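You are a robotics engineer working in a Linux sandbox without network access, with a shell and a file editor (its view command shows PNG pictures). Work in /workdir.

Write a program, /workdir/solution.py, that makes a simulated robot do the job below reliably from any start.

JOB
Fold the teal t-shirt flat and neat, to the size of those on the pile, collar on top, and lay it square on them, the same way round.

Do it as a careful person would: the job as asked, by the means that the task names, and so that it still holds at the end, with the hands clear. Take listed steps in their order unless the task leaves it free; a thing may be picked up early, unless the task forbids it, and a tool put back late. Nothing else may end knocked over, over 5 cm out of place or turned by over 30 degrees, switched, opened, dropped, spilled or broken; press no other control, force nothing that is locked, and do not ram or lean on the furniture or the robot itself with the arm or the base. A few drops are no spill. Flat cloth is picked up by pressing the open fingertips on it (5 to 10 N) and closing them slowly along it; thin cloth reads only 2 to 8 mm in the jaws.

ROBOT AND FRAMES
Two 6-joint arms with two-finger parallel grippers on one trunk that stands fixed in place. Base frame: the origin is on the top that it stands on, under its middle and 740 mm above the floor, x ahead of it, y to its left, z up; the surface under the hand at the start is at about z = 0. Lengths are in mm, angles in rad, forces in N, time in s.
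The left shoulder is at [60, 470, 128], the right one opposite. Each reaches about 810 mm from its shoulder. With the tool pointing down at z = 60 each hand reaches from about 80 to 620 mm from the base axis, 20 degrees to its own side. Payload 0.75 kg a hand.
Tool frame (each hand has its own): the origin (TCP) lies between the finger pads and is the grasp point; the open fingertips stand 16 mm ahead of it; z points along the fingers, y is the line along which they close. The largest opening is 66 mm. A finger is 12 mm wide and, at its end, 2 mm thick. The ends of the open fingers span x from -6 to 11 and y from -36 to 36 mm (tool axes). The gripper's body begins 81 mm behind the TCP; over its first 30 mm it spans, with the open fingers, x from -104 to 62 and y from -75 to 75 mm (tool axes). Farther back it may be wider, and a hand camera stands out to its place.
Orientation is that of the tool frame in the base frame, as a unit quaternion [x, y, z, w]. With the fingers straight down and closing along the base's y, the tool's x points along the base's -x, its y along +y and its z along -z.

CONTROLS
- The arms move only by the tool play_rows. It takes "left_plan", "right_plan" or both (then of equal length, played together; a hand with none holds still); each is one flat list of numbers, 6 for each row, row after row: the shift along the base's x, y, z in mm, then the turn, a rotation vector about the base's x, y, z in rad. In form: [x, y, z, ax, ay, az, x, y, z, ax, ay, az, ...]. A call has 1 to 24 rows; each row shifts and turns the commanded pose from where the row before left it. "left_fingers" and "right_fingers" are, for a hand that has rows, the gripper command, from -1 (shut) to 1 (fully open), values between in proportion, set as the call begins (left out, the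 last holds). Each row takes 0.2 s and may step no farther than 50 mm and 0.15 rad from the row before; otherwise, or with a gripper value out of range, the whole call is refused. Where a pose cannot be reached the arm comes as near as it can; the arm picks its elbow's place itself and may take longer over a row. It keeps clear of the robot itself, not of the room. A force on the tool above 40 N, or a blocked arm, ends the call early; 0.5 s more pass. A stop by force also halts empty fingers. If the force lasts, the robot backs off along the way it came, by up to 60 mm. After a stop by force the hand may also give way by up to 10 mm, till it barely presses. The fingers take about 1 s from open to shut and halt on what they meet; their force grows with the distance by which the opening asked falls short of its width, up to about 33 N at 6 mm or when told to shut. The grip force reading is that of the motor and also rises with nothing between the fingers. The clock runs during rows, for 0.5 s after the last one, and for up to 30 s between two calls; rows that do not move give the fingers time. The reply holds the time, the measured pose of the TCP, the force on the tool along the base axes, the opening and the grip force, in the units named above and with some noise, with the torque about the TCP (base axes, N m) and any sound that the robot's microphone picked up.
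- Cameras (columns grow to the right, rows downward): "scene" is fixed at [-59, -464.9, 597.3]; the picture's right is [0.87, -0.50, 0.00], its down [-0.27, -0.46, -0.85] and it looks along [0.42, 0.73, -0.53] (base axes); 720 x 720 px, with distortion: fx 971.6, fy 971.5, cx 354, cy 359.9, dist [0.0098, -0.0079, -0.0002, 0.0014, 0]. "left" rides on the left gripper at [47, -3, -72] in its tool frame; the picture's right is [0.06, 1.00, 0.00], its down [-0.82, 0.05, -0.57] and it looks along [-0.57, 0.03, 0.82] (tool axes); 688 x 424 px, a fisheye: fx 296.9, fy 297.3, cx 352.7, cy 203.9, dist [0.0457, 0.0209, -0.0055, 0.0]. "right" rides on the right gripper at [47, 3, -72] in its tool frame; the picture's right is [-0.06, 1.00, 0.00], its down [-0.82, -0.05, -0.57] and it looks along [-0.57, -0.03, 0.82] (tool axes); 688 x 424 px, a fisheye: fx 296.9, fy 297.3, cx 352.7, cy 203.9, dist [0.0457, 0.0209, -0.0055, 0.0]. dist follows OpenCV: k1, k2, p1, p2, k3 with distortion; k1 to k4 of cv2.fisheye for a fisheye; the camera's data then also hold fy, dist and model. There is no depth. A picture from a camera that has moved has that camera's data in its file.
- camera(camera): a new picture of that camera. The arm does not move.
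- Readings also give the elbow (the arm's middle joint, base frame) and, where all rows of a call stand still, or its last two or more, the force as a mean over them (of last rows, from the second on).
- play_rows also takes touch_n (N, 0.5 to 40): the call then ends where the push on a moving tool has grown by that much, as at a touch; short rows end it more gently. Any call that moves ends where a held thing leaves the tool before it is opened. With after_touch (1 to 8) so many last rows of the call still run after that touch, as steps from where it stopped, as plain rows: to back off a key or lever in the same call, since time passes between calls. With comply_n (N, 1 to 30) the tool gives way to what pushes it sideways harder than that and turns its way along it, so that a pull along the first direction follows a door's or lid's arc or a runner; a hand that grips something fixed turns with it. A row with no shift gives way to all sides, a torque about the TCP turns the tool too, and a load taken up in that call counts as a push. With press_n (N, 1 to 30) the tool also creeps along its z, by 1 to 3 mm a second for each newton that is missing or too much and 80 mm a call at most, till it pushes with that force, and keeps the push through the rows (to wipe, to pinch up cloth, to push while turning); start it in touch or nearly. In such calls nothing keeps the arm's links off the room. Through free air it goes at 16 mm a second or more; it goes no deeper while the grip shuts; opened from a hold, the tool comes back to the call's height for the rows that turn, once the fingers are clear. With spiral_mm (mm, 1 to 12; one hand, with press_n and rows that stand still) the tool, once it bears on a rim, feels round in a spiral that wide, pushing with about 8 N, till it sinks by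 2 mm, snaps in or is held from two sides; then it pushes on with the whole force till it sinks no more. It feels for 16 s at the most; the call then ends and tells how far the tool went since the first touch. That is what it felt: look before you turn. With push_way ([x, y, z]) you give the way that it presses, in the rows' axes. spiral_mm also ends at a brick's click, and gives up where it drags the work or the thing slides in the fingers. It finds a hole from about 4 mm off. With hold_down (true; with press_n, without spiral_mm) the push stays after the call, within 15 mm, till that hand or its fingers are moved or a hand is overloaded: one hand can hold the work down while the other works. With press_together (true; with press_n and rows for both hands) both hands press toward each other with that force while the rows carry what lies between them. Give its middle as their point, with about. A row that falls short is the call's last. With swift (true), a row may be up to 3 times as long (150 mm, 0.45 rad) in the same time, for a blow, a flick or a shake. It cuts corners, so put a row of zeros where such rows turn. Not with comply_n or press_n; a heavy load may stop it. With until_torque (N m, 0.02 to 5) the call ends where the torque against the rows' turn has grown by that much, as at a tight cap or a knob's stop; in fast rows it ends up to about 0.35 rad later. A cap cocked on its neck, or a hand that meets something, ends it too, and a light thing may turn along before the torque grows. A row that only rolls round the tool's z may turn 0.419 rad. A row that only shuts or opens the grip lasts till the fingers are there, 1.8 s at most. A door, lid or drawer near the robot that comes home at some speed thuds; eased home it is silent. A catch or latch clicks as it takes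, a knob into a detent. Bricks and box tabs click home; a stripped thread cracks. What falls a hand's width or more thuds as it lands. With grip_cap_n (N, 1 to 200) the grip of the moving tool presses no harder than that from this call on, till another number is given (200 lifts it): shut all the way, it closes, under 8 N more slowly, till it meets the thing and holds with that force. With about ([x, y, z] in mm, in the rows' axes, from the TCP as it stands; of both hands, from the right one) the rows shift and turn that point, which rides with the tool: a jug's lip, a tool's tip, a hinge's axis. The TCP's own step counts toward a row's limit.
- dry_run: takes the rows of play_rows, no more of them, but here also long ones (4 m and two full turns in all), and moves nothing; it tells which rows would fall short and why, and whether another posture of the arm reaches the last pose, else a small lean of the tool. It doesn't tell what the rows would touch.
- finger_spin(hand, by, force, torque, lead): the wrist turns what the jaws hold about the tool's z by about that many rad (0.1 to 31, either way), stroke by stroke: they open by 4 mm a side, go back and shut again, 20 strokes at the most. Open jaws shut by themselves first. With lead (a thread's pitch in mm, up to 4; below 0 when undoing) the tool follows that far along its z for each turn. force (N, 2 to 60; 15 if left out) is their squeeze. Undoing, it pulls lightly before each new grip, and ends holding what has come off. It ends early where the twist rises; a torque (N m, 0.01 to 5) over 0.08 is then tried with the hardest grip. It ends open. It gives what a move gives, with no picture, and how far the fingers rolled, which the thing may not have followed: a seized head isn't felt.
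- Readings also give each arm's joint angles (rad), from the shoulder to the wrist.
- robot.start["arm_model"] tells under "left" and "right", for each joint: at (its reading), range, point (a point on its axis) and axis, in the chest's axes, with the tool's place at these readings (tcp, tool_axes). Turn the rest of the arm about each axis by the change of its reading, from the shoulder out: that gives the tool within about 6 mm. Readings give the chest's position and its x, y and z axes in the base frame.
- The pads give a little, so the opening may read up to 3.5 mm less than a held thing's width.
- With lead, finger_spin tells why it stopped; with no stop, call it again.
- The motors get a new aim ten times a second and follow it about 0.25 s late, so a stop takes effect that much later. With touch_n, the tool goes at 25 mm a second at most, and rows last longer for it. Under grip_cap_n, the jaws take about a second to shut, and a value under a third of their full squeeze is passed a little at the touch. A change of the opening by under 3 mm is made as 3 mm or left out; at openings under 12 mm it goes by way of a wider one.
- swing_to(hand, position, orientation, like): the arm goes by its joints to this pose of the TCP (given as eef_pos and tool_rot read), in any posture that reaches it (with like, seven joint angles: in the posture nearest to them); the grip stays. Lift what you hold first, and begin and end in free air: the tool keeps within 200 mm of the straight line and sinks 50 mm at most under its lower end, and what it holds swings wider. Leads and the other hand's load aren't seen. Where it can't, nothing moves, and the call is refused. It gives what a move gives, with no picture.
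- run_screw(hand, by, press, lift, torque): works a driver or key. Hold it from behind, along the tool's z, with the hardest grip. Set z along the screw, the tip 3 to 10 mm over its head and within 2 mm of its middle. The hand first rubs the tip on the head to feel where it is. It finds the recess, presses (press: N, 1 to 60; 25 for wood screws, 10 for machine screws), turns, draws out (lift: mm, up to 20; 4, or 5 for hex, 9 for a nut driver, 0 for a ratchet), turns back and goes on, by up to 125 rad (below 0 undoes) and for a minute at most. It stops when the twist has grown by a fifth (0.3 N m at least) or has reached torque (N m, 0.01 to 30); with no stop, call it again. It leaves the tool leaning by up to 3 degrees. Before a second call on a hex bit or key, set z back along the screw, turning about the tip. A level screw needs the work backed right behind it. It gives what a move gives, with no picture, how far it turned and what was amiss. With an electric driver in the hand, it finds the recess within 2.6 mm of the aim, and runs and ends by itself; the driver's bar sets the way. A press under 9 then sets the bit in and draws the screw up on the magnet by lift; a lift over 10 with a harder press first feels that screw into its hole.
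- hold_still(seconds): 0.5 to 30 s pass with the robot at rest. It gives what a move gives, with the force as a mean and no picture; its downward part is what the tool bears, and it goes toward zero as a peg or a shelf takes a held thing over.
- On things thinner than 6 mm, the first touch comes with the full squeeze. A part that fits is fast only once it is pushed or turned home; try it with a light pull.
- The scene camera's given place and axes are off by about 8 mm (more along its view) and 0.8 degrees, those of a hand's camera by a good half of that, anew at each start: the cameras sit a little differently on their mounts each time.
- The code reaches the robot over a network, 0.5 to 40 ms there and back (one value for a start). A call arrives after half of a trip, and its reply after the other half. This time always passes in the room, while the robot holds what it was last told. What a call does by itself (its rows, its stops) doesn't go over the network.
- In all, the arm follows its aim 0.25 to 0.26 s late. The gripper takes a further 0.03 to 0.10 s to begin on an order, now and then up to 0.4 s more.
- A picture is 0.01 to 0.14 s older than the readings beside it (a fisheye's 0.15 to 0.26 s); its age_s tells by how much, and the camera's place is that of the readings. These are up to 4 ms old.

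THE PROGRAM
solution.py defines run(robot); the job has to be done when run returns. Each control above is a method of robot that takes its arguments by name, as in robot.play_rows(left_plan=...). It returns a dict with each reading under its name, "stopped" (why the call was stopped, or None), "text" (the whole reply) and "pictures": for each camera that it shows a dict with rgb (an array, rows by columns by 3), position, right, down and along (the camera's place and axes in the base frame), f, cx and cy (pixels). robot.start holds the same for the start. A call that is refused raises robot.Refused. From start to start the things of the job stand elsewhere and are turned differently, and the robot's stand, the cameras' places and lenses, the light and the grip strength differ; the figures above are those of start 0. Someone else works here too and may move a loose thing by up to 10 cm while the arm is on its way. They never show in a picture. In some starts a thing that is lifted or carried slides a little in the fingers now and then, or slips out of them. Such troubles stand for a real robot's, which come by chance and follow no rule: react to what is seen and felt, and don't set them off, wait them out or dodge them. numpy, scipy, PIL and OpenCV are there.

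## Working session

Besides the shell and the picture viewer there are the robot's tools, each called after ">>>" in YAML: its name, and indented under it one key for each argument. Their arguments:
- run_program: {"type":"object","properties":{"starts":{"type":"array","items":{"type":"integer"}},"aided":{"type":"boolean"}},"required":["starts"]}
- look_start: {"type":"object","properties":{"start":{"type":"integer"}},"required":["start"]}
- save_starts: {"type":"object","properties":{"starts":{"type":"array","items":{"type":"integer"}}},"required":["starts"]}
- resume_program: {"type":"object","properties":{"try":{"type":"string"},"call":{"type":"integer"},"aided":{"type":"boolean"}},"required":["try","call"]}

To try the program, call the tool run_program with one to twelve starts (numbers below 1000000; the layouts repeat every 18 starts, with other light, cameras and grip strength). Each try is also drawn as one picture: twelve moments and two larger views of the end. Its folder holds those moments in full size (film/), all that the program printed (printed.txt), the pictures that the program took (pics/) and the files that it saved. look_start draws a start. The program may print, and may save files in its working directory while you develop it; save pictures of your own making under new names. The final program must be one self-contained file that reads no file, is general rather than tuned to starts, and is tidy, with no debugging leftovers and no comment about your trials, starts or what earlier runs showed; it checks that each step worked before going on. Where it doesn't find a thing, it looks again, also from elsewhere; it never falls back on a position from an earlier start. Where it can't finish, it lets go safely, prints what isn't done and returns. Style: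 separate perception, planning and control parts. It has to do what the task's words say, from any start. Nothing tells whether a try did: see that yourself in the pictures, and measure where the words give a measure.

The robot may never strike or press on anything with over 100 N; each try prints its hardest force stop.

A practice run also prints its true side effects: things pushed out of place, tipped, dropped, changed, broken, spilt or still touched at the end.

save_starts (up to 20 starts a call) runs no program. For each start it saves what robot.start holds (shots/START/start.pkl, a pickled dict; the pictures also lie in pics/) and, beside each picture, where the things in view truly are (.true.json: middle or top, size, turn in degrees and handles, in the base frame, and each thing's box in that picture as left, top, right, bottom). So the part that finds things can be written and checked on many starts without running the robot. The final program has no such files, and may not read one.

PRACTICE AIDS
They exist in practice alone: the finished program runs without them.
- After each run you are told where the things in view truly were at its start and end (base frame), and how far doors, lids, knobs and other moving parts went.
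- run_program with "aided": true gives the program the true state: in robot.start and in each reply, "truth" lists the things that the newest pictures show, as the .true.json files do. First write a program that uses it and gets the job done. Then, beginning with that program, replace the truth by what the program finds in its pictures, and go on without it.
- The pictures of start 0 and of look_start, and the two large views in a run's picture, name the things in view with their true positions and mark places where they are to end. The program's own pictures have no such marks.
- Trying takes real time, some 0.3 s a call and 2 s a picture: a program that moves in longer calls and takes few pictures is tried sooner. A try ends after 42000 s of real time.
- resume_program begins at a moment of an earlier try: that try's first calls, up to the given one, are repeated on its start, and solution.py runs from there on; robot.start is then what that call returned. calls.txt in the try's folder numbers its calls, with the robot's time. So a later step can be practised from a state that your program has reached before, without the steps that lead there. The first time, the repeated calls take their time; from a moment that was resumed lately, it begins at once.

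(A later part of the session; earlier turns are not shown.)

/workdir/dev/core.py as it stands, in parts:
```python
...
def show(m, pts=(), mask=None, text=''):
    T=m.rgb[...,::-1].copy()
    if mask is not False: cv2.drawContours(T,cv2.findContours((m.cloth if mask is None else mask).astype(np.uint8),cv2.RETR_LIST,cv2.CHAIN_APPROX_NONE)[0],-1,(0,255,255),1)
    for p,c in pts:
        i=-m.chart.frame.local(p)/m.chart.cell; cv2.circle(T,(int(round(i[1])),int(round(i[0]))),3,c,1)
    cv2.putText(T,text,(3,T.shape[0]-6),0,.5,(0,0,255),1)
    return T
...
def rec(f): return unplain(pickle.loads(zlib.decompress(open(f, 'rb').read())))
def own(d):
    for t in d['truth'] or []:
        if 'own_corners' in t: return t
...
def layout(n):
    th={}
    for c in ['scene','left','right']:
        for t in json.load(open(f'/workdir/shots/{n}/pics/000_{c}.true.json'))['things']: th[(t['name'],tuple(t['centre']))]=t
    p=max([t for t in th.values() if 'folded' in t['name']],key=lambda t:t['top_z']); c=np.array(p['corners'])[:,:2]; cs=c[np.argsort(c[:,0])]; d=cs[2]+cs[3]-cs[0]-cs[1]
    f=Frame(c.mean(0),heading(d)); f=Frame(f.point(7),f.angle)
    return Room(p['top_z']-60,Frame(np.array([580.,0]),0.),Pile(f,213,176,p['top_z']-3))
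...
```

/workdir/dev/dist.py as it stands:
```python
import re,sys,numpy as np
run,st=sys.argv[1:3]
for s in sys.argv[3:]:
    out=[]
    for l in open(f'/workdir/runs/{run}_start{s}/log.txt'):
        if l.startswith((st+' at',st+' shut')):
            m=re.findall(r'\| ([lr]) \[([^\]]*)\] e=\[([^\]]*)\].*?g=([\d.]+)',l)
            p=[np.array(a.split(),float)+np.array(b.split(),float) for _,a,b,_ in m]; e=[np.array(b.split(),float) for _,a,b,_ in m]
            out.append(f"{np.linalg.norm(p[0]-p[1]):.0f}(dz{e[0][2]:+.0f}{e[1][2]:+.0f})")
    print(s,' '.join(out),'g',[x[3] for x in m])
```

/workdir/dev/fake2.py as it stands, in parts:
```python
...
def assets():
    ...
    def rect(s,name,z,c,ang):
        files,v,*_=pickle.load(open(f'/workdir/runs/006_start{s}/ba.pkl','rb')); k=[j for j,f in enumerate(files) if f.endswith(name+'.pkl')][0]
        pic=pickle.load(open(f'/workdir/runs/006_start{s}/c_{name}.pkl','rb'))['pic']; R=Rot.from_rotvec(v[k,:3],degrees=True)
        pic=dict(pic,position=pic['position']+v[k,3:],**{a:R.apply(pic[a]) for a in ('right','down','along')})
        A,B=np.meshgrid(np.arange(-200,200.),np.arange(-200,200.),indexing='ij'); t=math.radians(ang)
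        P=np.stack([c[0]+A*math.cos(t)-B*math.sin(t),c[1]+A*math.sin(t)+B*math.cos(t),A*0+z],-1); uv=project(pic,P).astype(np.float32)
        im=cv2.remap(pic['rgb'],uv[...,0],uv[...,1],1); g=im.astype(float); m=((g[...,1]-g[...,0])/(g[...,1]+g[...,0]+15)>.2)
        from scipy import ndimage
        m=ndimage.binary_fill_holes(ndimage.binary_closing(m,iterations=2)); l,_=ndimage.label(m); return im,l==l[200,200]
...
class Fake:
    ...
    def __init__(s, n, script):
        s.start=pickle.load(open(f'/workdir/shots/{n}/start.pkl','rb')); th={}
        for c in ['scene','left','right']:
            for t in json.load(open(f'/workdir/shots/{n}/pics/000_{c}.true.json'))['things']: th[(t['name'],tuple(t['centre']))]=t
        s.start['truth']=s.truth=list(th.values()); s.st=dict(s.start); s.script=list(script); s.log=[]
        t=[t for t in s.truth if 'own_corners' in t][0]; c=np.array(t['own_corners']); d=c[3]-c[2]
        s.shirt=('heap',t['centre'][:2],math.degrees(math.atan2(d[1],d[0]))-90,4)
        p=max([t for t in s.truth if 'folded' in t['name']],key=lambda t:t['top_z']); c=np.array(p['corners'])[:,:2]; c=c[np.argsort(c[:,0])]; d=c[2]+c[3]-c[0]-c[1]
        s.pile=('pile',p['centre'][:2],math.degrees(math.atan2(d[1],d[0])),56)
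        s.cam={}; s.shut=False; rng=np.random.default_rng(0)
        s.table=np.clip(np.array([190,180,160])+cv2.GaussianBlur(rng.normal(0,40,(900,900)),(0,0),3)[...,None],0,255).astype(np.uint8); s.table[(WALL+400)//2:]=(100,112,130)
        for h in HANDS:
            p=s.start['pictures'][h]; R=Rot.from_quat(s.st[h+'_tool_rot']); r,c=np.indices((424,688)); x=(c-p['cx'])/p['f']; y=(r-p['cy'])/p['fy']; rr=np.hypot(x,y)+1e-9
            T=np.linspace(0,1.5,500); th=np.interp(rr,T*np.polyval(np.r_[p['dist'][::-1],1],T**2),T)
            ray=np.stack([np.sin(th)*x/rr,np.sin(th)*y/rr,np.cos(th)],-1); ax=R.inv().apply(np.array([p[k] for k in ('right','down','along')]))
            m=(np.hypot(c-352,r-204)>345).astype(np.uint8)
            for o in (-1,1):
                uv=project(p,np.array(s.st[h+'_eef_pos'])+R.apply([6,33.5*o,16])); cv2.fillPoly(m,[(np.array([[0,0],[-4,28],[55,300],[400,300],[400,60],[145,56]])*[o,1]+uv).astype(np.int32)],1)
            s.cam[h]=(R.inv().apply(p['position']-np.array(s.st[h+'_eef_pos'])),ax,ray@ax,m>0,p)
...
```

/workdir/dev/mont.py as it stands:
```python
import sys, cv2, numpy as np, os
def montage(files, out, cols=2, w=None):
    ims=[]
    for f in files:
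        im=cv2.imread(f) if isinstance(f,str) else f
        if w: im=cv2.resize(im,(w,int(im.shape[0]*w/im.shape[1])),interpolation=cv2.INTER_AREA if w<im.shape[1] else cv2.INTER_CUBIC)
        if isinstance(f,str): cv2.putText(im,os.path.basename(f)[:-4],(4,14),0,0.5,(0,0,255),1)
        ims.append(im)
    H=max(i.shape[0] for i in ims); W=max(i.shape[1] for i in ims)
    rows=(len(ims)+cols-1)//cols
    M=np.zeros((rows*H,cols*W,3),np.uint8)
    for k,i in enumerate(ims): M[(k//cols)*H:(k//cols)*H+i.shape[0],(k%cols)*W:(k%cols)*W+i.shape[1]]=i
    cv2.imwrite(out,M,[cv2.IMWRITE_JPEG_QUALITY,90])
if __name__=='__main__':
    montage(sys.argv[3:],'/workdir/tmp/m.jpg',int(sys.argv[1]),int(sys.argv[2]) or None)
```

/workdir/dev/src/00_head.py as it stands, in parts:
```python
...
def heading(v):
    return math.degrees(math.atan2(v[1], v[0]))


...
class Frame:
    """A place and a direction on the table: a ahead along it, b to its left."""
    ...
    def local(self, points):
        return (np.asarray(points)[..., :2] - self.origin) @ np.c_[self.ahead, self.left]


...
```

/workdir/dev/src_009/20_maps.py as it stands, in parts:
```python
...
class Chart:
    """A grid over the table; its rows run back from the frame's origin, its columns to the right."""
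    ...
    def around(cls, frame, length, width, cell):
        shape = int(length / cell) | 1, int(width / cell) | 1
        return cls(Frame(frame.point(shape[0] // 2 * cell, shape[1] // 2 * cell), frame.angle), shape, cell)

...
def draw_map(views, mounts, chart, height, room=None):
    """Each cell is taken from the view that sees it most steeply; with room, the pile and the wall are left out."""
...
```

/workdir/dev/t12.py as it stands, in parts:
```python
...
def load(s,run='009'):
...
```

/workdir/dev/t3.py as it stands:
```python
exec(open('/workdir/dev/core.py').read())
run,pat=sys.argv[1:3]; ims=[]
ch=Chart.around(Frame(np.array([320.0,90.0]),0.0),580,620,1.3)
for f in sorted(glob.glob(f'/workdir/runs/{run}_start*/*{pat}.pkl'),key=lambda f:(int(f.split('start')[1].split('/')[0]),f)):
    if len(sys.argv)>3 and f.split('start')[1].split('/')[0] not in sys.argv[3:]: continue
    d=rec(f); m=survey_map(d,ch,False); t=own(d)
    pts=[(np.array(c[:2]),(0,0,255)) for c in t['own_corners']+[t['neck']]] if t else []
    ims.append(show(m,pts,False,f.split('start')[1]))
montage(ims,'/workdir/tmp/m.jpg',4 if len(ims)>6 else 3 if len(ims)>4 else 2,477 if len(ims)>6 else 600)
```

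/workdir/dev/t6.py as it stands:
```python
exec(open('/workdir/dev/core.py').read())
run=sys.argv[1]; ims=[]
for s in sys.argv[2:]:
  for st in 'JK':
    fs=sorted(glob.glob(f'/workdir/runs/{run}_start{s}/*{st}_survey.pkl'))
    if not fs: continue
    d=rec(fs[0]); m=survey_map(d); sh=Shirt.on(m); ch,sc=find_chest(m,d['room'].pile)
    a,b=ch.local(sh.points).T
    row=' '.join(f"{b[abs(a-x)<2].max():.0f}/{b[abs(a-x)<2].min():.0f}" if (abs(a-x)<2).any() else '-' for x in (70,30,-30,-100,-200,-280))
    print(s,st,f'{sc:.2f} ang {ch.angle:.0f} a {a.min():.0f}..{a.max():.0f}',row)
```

>>> run_program:
  starts: [0,1,2,4,6,7,3,11,9,13,5,16]
  aided: true

```text
start 0: the program ran to its end; ended at 240 s after 124 calls; force stops 0; side effects: none; picture: runs/011_start0/film.png
truly, at the start (base frame, mm): teal t-shirt middle [312.0, 22.0, 24.0], its own corners (two of the hem, then the upper outer ends) [[281.0, 36.0, 1.0], [272.0, 12.0, 1.0], [329.0, -67.0, 1.0], [214.0, 90.0, 1.0]], the middle of its top edge [322.0, 68.0, 1.0], 25% lying open; folded teal t-shirt middle [137.0, -228.0, 49.0]; folded teal t-shirt middle [143.0, -226.0, 29.0]; folded teal t-shirt middle [135.0, -223.0, 9.0]; lint roller middle [503.0, 508.0, 25.0], turned -78.0 degrees
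truly, at the end (base frame, mm): teal t-shirt middle [132.0, -229.0, 69.0], its own corners (two of the hem, then the upper outer ends) [[218.0, -141.0, 67.0], [235.0, -243.0, 63.0], [157.0, -182.0, 75.0], [194.0, -241.0, 77.0]], the middle of its top edge [231.0, -184.0, 62.0], 26% lying open; folded teal t-shirt middle [134.0, -229.0, 45.0]; folded teal t-shirt middle [142.0, -227.0, 27.0]; folded teal t-shirt middle [135.0, -223.0, 8.0]; lint roller middle [503.0, 508.0, 25.0], turned -78.0 degrees; sticky notes middle [565.0, -501.0, 5.0], turned -95.0 degrees

start 1: the program ran to its end; ended at 246 s after 126 calls; force stops 0; side effects: none; picture: runs/011_start1/film.png
truly, at the start (base frame, mm): teal t-shirt middle [338.0, 93.0, 20.0], its own corners (two of the hem, then the upper outer ends) [[315.0, 118.0, -3.0], [298.0, 100.0, -3.0], [320.0, 5.0, -4.0], [275.0, 194.0, -4.0]], the middle of its top edge [366.0, 133.0, -3.0], 25% lying open; folded teal t-shirt middle [158.0, -179.0, 44.0]; folded teal t-shirt middle [164.0, -180.0, 24.0]; folded teal t-shirt middle [157.0, -175.0, 5.0]; lint roller middle [554.0, 510.0, 21.0], turned -86.0 degrees
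truly, at the end (base frame, mm): teal t-shirt middle [147.0, -179.0, 66.0], its own corners (two of the hem, then the upper outer ends) [[230.0, -94.0, 77.0], [217.0, -209.0, 65.0], [204.0, -136.0, 77.0], [172.0, -177.0, 67.0]], the middle of its top edge [255.0, -170.0, 57.0], 27% lying open; folded teal t-shirt middle [156.0, -180.0, 41.0]; folded teal t-shirt middle [163.0, -180.0, 22.0]; folded teal t-shirt middle [157.0, -175.0, 4.0]; sticky notes middle [489.0, -498.0, 0.0], turned -103.0 degrees; lint roller middle [554.0, 510.0, 21.0], turned -86.0 degrees

start 2: the program ran to its end; ended at 247 s after 124 calls; force stops 0; side effects: none; picture: runs/011_start2/film.png
truly, at the start (base frame, mm): teal t-shirt middle [220.0, 99.0, 19.0], its own corners (two of the hem, then the upper outer ends) [[187.0, 108.0, -5.0], [182.0, 83.0, -5.0], [250.0, 14.0, -5.0], [113.0, 152.0, -5.0]], the middle of its top edge [223.0, 147.0, -5.0], 25% lying open; folded teal t-shirt middle [119.0, -206.0, 43.0]; folded teal t-shirt middle [125.0, -204.0, 23.0]; folded teal t-shirt middle [117.0, -201.0, 3.0]; lint roller middle [466.0, 535.0, 19.0], turned -76.0 degrees
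truly, at the end (base frame, mm): teal t-shirt middle [107.0, -204.0, 63.0], its own corners (two of the hem, then the upper outer ends) [[185.0, -134.0, 70.0], [207.0, -226.0, 58.0], [116.0, -161.0, 64.0], [154.0, -244.0, 64.0]], the middle of its top edge [204.0, -148.0, 60.0], 25% lying open; folded teal t-shirt middle [115.0, -207.0, 39.0]; folded teal t-shirt middle [123.0, -205.0, 21.0]; folded teal t-shirt middle [116.0, -201.0, 2.0]; lint roller middle [466.0, 535.0, 19.0], turned -76.0 degrees; sticky notes middle [567.0, -470.0, -1.0], turned -93.0 degrees

start 4: the program ran to its end; ended at 230 s after 122 calls; force stops 0; side effects: none; picture: runs/011_start4/film.png
truly, at the start (base frame, mm): teal t-shirt middle [330.0, 46.0, 23.0], its own corners (two of the hem, then the upper outer ends) [[301.0, 64.0, -1.0], [290.0, 41.0, -1.0], [338.0, -44.0, -1.0], [241.0, 125.0, -1.0]], the middle of its top edge [346.0, 91.0, -1.0], 25% lying open; folded teal t-shirt middle [182.0, -222.0, 47.0]; folded teal t-shirt middle [188.0, -221.0, 27.0]; folded teal t-shirt middle [181.0, -217.0, 7.0]; lint roller middle [597.0, 482.0, 23.0], turned -91.0 degrees
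truly, at the end (base frame, mm): teal t-shirt middle [170.0, -222.0, 70.0], its own corners (two of the hem, then the upper outer ends) [[241.0, -112.0, 79.0], [271.0, -256.0, 68.0], [185.0, -191.0, 70.0], [219.0, -196.0, 66.0]], the middle of its top edge [272.0, -193.0, 61.0], 26% lying open; folded teal t-shirt middle [181.0, -223.0, 44.0]; folded teal t-shirt middle [188.0, -222.0, 25.0]; folded teal t-shirt middle [181.0, -218.0, 7.0]; sticky notes middle [448.0, -517.0, 3.0], turned -108.0 degrees; lint roller middle [597.0, 482.0, 23.0], turned -91.0 degrees

start 6: the program ran to its end; ended at 241 s after 126 calls; force stops 0; side effects: none; picture: runs/011_start6/film.png
truly, at the start (base frame, mm): teal t-shirt middle [305.0, 108.0, 24.0], its own corners (two of the hem, then the upper outer ends) [[279.0, 130.0, 1.0], [264.0, 109.0, 1.0], [297.0, 17.0, 0.0], [230.0, 200.0, 0.0]], the middle of its top edge [327.0, 150.0, 1.0], 25% lying open; lint roller middle [495.0, 583.0, 25.0], turned -81.0 degrees; folded teal t-shirt middle [103.0, -166.0, 48.0]; folded teal t-shirt middle [109.0, -166.0, 28.0]; folded teal t-shirt middle [102.0, -161.0, 9.0]
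truly, at the end (base frame, mm): teal t-shirt middle [91.0, -157.0, 72.0], its own corners (two of the hem, then the upper outer ends) [[185.0, -97.0, 65.0], [174.0, -183.0, 69.0], [134.0, -113.0, 77.0], [149.0, -185.0, 71.0]], the middle of its top edge [195.0, -140.0, 64.0], 25% lying open; folded teal t-shirt middle [100.0, -166.0, 45.0]; folded teal t-shirt middle [107.0, -166.0, 27.0]; folded teal t-shirt middle [102.0, -161.0, 8.0]; sticky notes middle [507.0, -427.0, 4.0], turned -98.0 degrees; lint roller middle [495.0, 583.0, 25.0], turned -81.0 degrees

start 7: the program ran to its end; ended at 248 s after 124 calls; force stops 0; side effects: none; picture: runs/011_start7/film.png
truly, at the start (base frame, mm): teal t-shirt middle [219.0, 73.0, 22.0], its own corners (two of the hem, then the upper outer ends) [[196.0, 98.0, -2.0], [179.0, 79.0, -2.0], [201.0, -16.0, -2.0], [156.0, 173.0, -2.0]], the middle of its top edge [247.0, 112.0, -2.0], 25% lying open; folded teal t-shirt middle [202.0, -238.0, 46.0]; folded teal t-shirt middle [208.0, -238.0, 26.0]; folded teal t-shirt middle [201.0, -233.0, 6.0]; lint roller middle [472.0, 559.0, 22.0], turned -78.0 degrees
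truly, at the end (base frame, mm): teal t-shirt middle [198.0, -239.0, 69.0], its own corners (two of the hem, then the upper outer ends) [[295.0, -204.0, 65.0], [304.0, -278.0, 58.0], [233.0, -187.0, 83.0], [245.0, -219.0, 65.0]], the middle of its top edge [306.0, -218.0, 61.0], 26% lying open; folded teal t-shirt middle [202.0, -238.0, 44.0]; folded teal t-shirt middle [208.0, -238.0, 25.0]; folded teal t-shirt middle [201.0, -233.0, 6.0]; lint roller middle [472.0, 559.0, 22.0], turned -78.0 degrees; sticky notes middle [534.0, -449.0, 2.0], turned -95.0 degrees

start 3: the program ran to its end; ended at 248 s after 125 calls; force stops 0; side effects: none; picture: runs/011_start3/film.png
truly, at the start (base frame, mm): teal t-shirt middle [220.0, 106.0, 19.0], its own corners (two of the hem, then the upper outer ends) [[186.0, 105.0, -4.0], [188.0, 80.0, -4.0], [274.0, 33.0, -5.0], [102.0, 125.0, -5.0]], the middle of its top edge [209.0, 152.0, -4.0], 25% lying open; folded teal t-shirt middle [153.0, -257.0, 43.0]; folded teal t-shirt middle [159.0, -260.0, 23.0]; folded teal t-shirt middle [155.0, -252.0, 4.0]; lint roller middle [439.0, 562.0, 20.0], turned -75.0 degrees
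truly, at the end (base frame, mm): teal t-shirt middle [140.0, -257.0, 66.0], its own corners (two of the hem, then the upper outer ends) [[218.0, -277.0, 80.0], [163.0, -360.0, 64.0], [201.0, -255.0, 82.0], [142.0, -314.0, 66.0]], the middle of its top edge [244.0, -286.0, 56.0], 27% lying open; folded teal t-shirt middle [152.0, -256.0, 41.0]; folded teal t-shirt middle [158.0, -260.0, 22.0]; folded teal t-shirt middle [155.0, -252.0, 3.0]; lint roller middle [439.0, 562.0, 20.0], turned -75.0 degrees; sticky notes middle [560.0, -441.0, -1.0], turned -92.0 degrees

start 11: the program ran to its end; ended at 242 s after 125 calls; force stops 0; side effects: none; picture: runs/011_start11/film.png
truly, at the start (base frame, mm): teal t-shirt middle [327.0, 42.0, 22.0], its own corners (two of the hem, then the upper outer ends) [[301.0, 64.0, -1.0], [286.0, 43.0, -1.0], [322.0, -48.0, -2.0], [250.0, 133.0, -2.0]], the middle of its top edge [349.0, 85.0, -1.0], 25% lying open; folded teal t-shirt middle [103.0, -193.0, 46.0]; folded teal t-shirt middle [109.0, -195.0, 26.0]; lint roller middle [592.0, 510.0, 23.0], turned -89.0 degrees; folded teal t-shirt middle [104.0, -188.0, 7.0]
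truly, at the end (base frame, mm): teal t-shirt middle [90.0, -191.0, 67.0], its own corners (two of the hem, then the upper outer ends) [[189.0, -179.0, 66.0], [145.0, -264.0, 65.0], [134.0, -230.0, 63.0], [171.0, -150.0, 79.0]], the middle of its top edge [205.0, -222.0, 59.0], 30% lying open; folded teal t-shirt middle [100.0, -193.0, 43.0]; folded teal t-shirt middle [108.0, -195.0, 24.0]; folded teal t-shirt middle [103.0, -188.0, 6.0]; sticky notes middle [463.0, -492.0, 2.0], turned -106.0 degrees; lint roller middle [592.0, 510.0, 23.0], turned -89.0 degrees

start 9: the program ran to its end; ended at 246 s after 125 calls; force stops 0; side effects: none; picture: runs/011_start9/film.png
truly, at the start (base frame, mm): teal t-shirt middle [335.0, 42.0, 25.0], its own corners (two of the hem, then the upper outer ends) [[303.0, 54.0, 1.0], [296.0, 30.0, 1.0], [359.0, -45.0, 1.0], [233.0, 103.0, 1.0]], the middle of its top edge [342.0, 89.0, 1.0], 25% lying open; folded teal t-shirt middle [85.0, -235.0, 49.0]; folded teal t-shirt middle [91.0, -238.0, 29.0]; folded teal t-shirt middle [87.0, -231.0, 9.0]
truly, at the end (base frame, mm): teal t-shirt middle [77.0, -242.0, 71.0], its own corners (two of the hem, then the upper outer ends) [[185.0, -254.0, 66.0], [125.0, -309.0, 64.0], [148.0, -236.0, 78.0], [103.0, -281.0, 75.0]], the middle of its top edge [174.0, -275.0, 61.0], 25% lying open; folded teal t-shirt middle [81.0, -234.0, 46.0]; folded teal t-shirt middle [89.0, -238.0, 27.0]; folded teal t-shirt middle [86.0, -231.0, 9.0]; sticky notes middle [442.0, -509.0, 5.0], turned -108.0 degrees

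start 13: the program ran to its end; ended at 233 s after 122 calls; force stops 0; side effects: none; picture: runs/011_start13/film.png
truly, at the start (base frame, mm): teal t-shirt middle [286.0, -5.0, 24.0], its own corners (two of the hem, then the upper outer ends) [[261.0, 18.0, 1.0], [245.0, -2.0, 1.0], [275.0, -95.0, 0.0], [215.0, 90.0, 0.0]], the middle of its top edge [310.0, 36.0, 1.0], 25% lying open; folded teal t-shirt middle [135.0, -244.0, 48.0]; folded teal t-shirt middle [141.0, -246.0, 28.0]; folded teal t-shirt middle [136.0, -239.0, 9.0]; sticky notes middle [394.0, -594.0, 4.0], turned -110.0 degrees; lint roller middle [591.0, 396.0, 25.0], turned -93.0 degrees
truly, at the end (base frame, mm): teal t-shirt middle [131.0, -257.0, 70.0], its own corners (two of the hem, then the upper outer ends) [[250.0, -229.0, 74.0], [210.0, -336.0, 62.0], [187.0, -236.0, 82.0], [156.0, -301.0, 75.0]], the middle of its top edge [236.0, -285.0, 63.0], 27% lying open; folded teal t-shirt middle [134.0, -244.0, 46.0]; folded teal t-shirt middle [140.0, -246.0, 27.0]; folded teal t-shirt middle [136.0, -239.0, 8.0]; lint roller middle [591.0, 396.0, 25.0], turned -93.0 degrees; sticky notes middle [394.0, -594.0, 4.0], turned -110.0 degrees

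start 5: the program ran to its end; ended at 250 s after 124 calls; force stops 0; side effects: none; picture: runs/011_start5/film.png
truly, at the start (base frame, mm): teal t-shirt middle [225.0, 177.0, 17.0], its own corners (two of the hem, then the upper outer ends) [[192.0, 184.0, -6.0], [188.0, 159.0, -6.0], [261.0, 93.0, -7.0], [116.0, 224.0, -7.0]], the middle of its top edge [226.0, 224.0, -7.0], 25% lying open; sticky notes middle [551.0, -374.0, -3.0], turned -94.0 degrees; lint roller middle [471.0, 633.0, 18.0], turned -77.0 degrees; folded teal t-shirt middle [213.0, -156.0, 41.0]; folded teal t-shirt middle [218.0, -153.0, 21.0]; folded teal t-shirt middle [210.0, -153.0, 2.0]
truly, at the end (base frame, mm): teal t-shirt middle [204.0, -158.0, 65.0], its own corners (two of the hem, then the upper outer ends) [[259.0, -68.0, 61.0], [294.0, -150.0, 59.0], [243.0, -109.0, 74.0], [265.0, -162.0, 59.0]], the middle of its top edge [273.0, -70.0, 60.0], 26% lying open; folded teal t-shirt middle [212.0, -157.0, 39.0]; folded teal t-shirt middle [218.0, -153.0, 20.0]; folded teal t-shirt middle [210.0, -153.0, 1.0]; sticky notes middle [551.0, -374.0, -3.0], turned -94.0 degrees

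start 16: the program ran to its end; ended at 230 s after 123 calls; force stops 0; side effects: none; picture: runs/011_start16/film.png
truly, at the start (base frame, mm): teal t-shirt middle [266.0, 68.0, 23.0], its own corners (two of the hem, then the upper outer ends) [[236.0, 85.0, -1.0], [225.0, 62.0, -1.0], [275.0, -22.0, -1.0], [175.0, 145.0, -1.0]], the middle of its top edge [280.0, 113.0, -1.0], 25% lying open; folded teal t-shirt middle [154.0, -261.0, 47.0]; folded teal t-shirt middle [160.0, -263.0, 27.0]; folded teal t-shirt middle [154.0, -257.0, 7.0]; lint roller middle [551.0, 468.0, 24.0], turned -86.0 degrees
truly, at the end (base frame, mm): teal t-shirt middle [135.0, -263.0, 68.0], its own corners (two of the hem, then the upper outer ends) [[246.0, -273.0, 68.0], [192.0, -314.0, 69.0], [173.0, -212.0, 75.0], [164.0, -310.0, 78.0]], the middle of its top edge [251.0, -277.0, 69.0], 27% lying open; folded teal t-shirt middle [151.0, -262.0, 43.0]; folded teal t-shirt middle [158.0, -264.0, 25.0]; folded teal t-shirt middle [154.0, -257.0, 7.0]; lint roller middle [551.0, 468.0, 24.0], turned -86.0 degrees
```

```bash
cd /workdir/dev; cat > t11.py <<'EOF'
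exec(open('/workdir/dev/core.py').read())
run=sys.argv[1]; ims=[]
for f in sorted(glob.glob(f'/workdir/runs/{run}_start*/*Z_pile.pkl'),key=lambda f:(int(f.split('start')[1].split('/')[0]),f)):
    d=rec(f); p=d['room'].pile; s=f.split('start')[1].split('/')[0]
    m=draw_map(d['data'][0],d['mounts'],Chart.around(p.frame,320,320,1.0),p.top+18)
    im=show(m,[],False,s); c=im.shape[0]//2
    cv2.rectangle(im,(int(c-p.width/2),int(c-p.length/2)),(int(c+p.width/2),int(c+p.length/2)),(0,0,255),1); ims.append(im)
    t=own(d)
    if t:
        q=max([t for t in d['truth'] if 'folded' in t['name']],key=lambda t:t['top_z']); c=np.array(q['corners'])[:,:2]; cs=c[np.argsort(c[:,0])]
        F=Frame(c.mean(0),heading(cs[2]+cs[3]-cs[0]-cs[1])); L=F.local(t['corners']); L=L[np.argsort(np.arctan2(L[:,1],L[:,0]))]
        print(s,'corners',L.round().astype(int).tolist(),'neck',F.local(t['neck']).round(),'hem',F.local(t['own_corners'][:2]).round().astype(int).tolist(),'thick',t['top_z']-q['top_z'],'| est',F.local(p.frame.origin).round(),round(p.frame.angle-F.angle))
montage(ims,'/workdir/tmp/m.jpg',min(len(ims),3) if len(ims)<7 else 4,400)
EOF
python3 t11.py 011; python3 dist.py 011 K 0 1 2 4 6 7 3 11 9 13 5 16;  python3 t6.py 011 0 1 2 4 6 7 3 11 9 13 5 16 | grep K
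```

```text
0 corners [[-78, -75], [107, -95], [98, 104], [-82, 80]] neck [119.   8.] hem [[123, 53], [102, -48]] thick 36.0 | est [21. -2.] 1
1 corners [[-88, -81], [111, -94], [102, 86], [-84, 88]] neck [112.   4.] hem [[92, 81], [71, -32]] thick 39.0 | est [17.  3.] 1
2 corners [[-90, -70], [110, -57], [99, 113], [-90, 86]] neck [109.  36.] hem [[95, 55], [87, -39]] thick 34.0 | est [8. 7.] 3
3 corners [[-81, -77], [91, -105], [133, 59], [-82, 80]] neck [109.  11.] hem [[81, 9], [65, -90]] thick 40.0 | est [18.  2.] 1
4 corners [[-85, -70], [106, -74], [98, 94], [-82, 80]] neck [108.   5.] hem [[101, 91], [90, -56]] thick 53.0 | est [15.  0.] 0
5 corners [[-85, -72], [108, -80], [109, 96], [-91, 78]] neck [114.  33.] hem [[104, 43], [82, -43]] thick 35.0 | est [10.  3.] 0
6 corners [[-87, -59], [103, -84], [104, 104], [-84, 83]] neck [110.  16.] hem [[105, 60], [84, -25]] thick 41.0 | est [12.  0.] 0
7 corners [[-85, -76], [107, -88], [132, 54], [-84, 79]] neck [119.   3.] hem [[111, 19], [107, -56]] thick 37.0 | est [19.  4.] 2
9 corners [[-93, -68], [111, -89], [138, 39], [-71, 80]] neck [113.  -9.] hem [[117, 14], [77, -57]] thick 37.0 | est [16.  0.] -1
11 corners [[-86, -84], [104, -75], [80, 114], [-97, 99]] neck [115.   2.] hem [[90, 41], [66, -52]] thick 37.0 | est [10.  8.] 3
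13 corners [[-82, -89], [96, -118], [123, 68], [-83, 70]] neck [122. -17.] hem [[123, 41], [107, -73]] thick 42.0 | est [16.  1.] 0
16 corners [[-109, -69], [100, -86], [103, 90], [-84, 82]] neck [113.   1.] hem [[108, 4], [61, -44]] thick 37.0 | est [18.  3.] 0
0 85(dz+7+2) 79(dz+1+12) 90(dz-12+1) 91(dz-0+0) 94(dz+18+5) 92(dz-3+2) g ['6.3', '5.5']
1 72(dz+9+2) 66(dz+2+14) 73(dz-13-0) 78(dz+0+4) 81(dz+19+6) 81(dz-2-1) g ['6.5', '6.3']
2 48(dz+9+2) 42(dz+4+13) 50(dz-12+1) 55(dz+6+1) 57(dz+11+6) 52(dz-4-0) g ['6.5', '6.4']
4 84(dz+7-0) 78(dz+1+10) 90(dz+1+1) 89(dz-15+1) 93(dz+19+8) 91(dz-2-0) g ['6.7', '6.4']
6 58(dz+9+3) 52(dz+3+12) 61(dz-13-0) 64(dz+0+1) 73(dz+19+3) 63(dz-3+3) g ['6.5', '6.1']
7 56(dz+10+1) 47(dz-0+8) 57(dz-15+0) 63(dz-1+4) 68(dz+22+6) 63(dz-2+0) g ['5.9', '6.2']
3 87(dz+8+4) 82(dz-2+14) 90(dz-18+4) 89(dz+1-2) 96(dz+7-1) 94(dz-0+2) g ['5.5', '6.3']
11 83(dz+9+1) 79(dz+0+16) 88(dz-14+5) 91(dz+0-0) 91(dz+10+0) 91(dz+8-4) 88(dz-0-1) g ['6.7', '6.9']
9 53(dz+10+2) 51(dz+1+16) 55(dz-2+2) 58(dz+2-1) 60(dz-11+1) 57(dz-0+1) g ['6.5', '5.8']
13 92(dz+4-0) 87(dz-2+13) 95(dz+1+1) 100(dz-17+3) 99(dz+4+1) 96(dz+6-0) g ['6.0', '6.0']
5 60(dz+8+2) 54(dz+3+5) 64(dz-6+10) 69(dz+11-6) 68(dz-4+5) 63(dz+4+2) g ['6.9', '6.3']
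16 50(dz+8+0) 45(dz+2+12) 53(dz-16+3) 58(dz-7+5) 62(dz+22+2) 57(dz+9-1) 56(dz+0-2) g ['6.8', '7.2']
0 K 1.05 ang 8 a -327..110 74/-86 80/-84 84/-84 88/-80 88/-76 79/-77
1 K 1.07 ang 6 a -327..114 98/-71 100/-71 106/-69 109/-66 110/-65 116/-63
2 K 1.03 ang 5 a -334..109 73/-88 75/-86 78/-85 78/-85 81/-82 84/-81
4 K 0.93 ang 3 a -329..109 88/-50 101/-56 98/-59 107/-61 103/-62 117/-60
6 K 1.06 ang 7 a -330..110 78/-90 79/-89 78/-88 78/-85 75/-81 68/-79
7 K 1.06 ang 9 a -330..113 76/-84 85/-80 90/-79 95/-77 93/-76 93/-73
3 K 1.05 ang 7 a -331..113 68/-94 73/-91 76/-91 83/-85 91/-80 97/-79
11 K 1.08 ang 2 a -327..114 94/-72 100/-72 106/-72 108/-74 98/-76 89/-78
9 K 1.09 ang 7 a -327..112 70/-86 77/-83 82/-84 84/-77 89/-75 94/-75
13 K 1.07 ang 9 a -330..110 76/-74 87/-72 94/-70 99/-71 103/-68 103/-65
5 K 1.09 ang 8 a -326..111 66/-93 69/-92 72/-96 75/-86 74/-82 71/-83
16 K 1.06 ang 6 a -329..113 83/-78 86/-77 90/-77 93/-76 82/-69 104/-69
```

View /workdir/tmp/m.jpg

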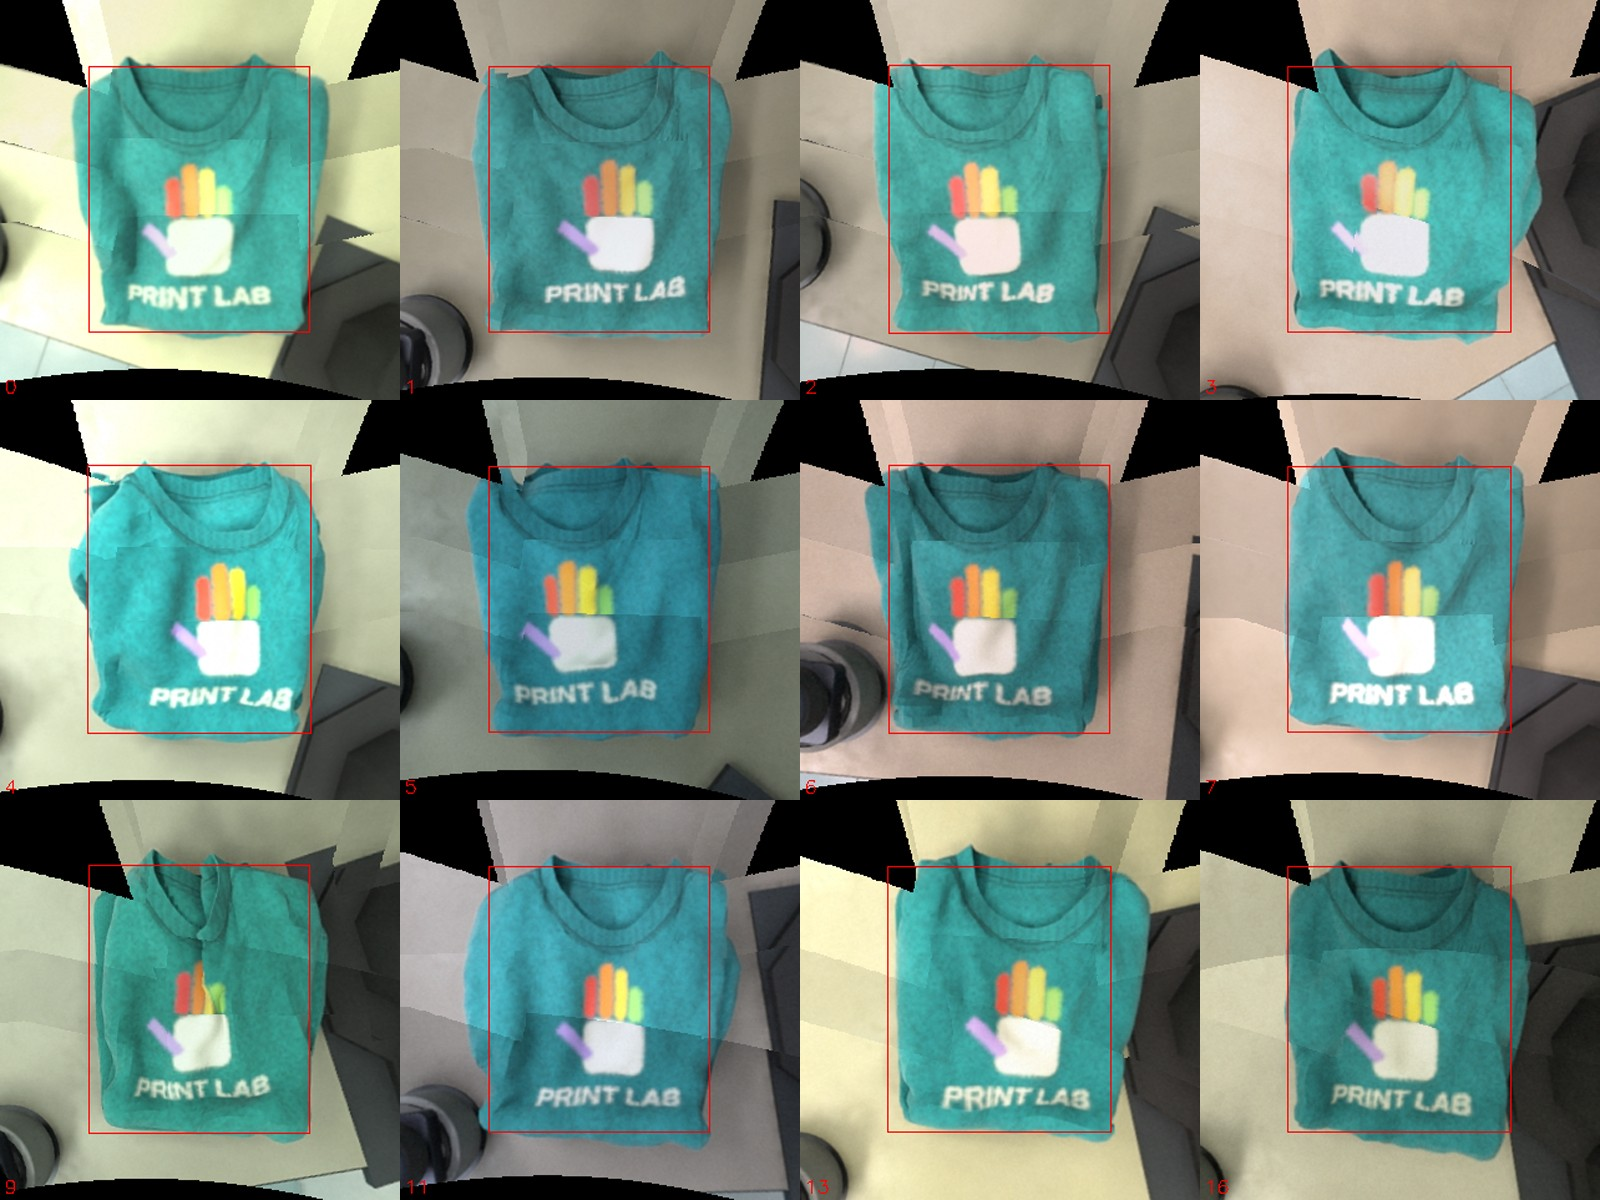

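```bash
cd /workdir/dev
python3 - <<'EOF'
exec(open('/workdir/dev/core.py').read())
ims=[]
for s in (1,2,3,4,6,7,9,11,13,16,5,0):
    f=sorted(glob.glob(f'/workdir/runs/011_start{s}/*Z_scene*.jpg'))[0]; im=cv2.imread(f)
    p=pickle.load(open(f'/workdir/shots/{s}/start.pkl','rb'))['pictures']['scene']; pile=layout(s).pile
    c=np.array([p[k] for k in ('right','down','along')])@(np.r_[pile.frame.origin,50]-p['position']); u,v=p['cx']+p['f']*c[0]/c[2],p['cy']+p['f']*c[1]/c[2]; k=440/(p['f']*340/c[2])
    im=cv2.warpAffine(im,np.array([[k,0,220-k*u],[0,k,170-k*v]]),(440,340),flags=cv2.INTER_CUBIC); cv2.putText(im,str(s),(4,14),0,.5,(0,0,255),1); ims.append(im)
montage(ims,'/workdir/tmp/m1.jpg',4)
EOF
python3 t3.py 011 J_survey
```

```text
(no output)
```

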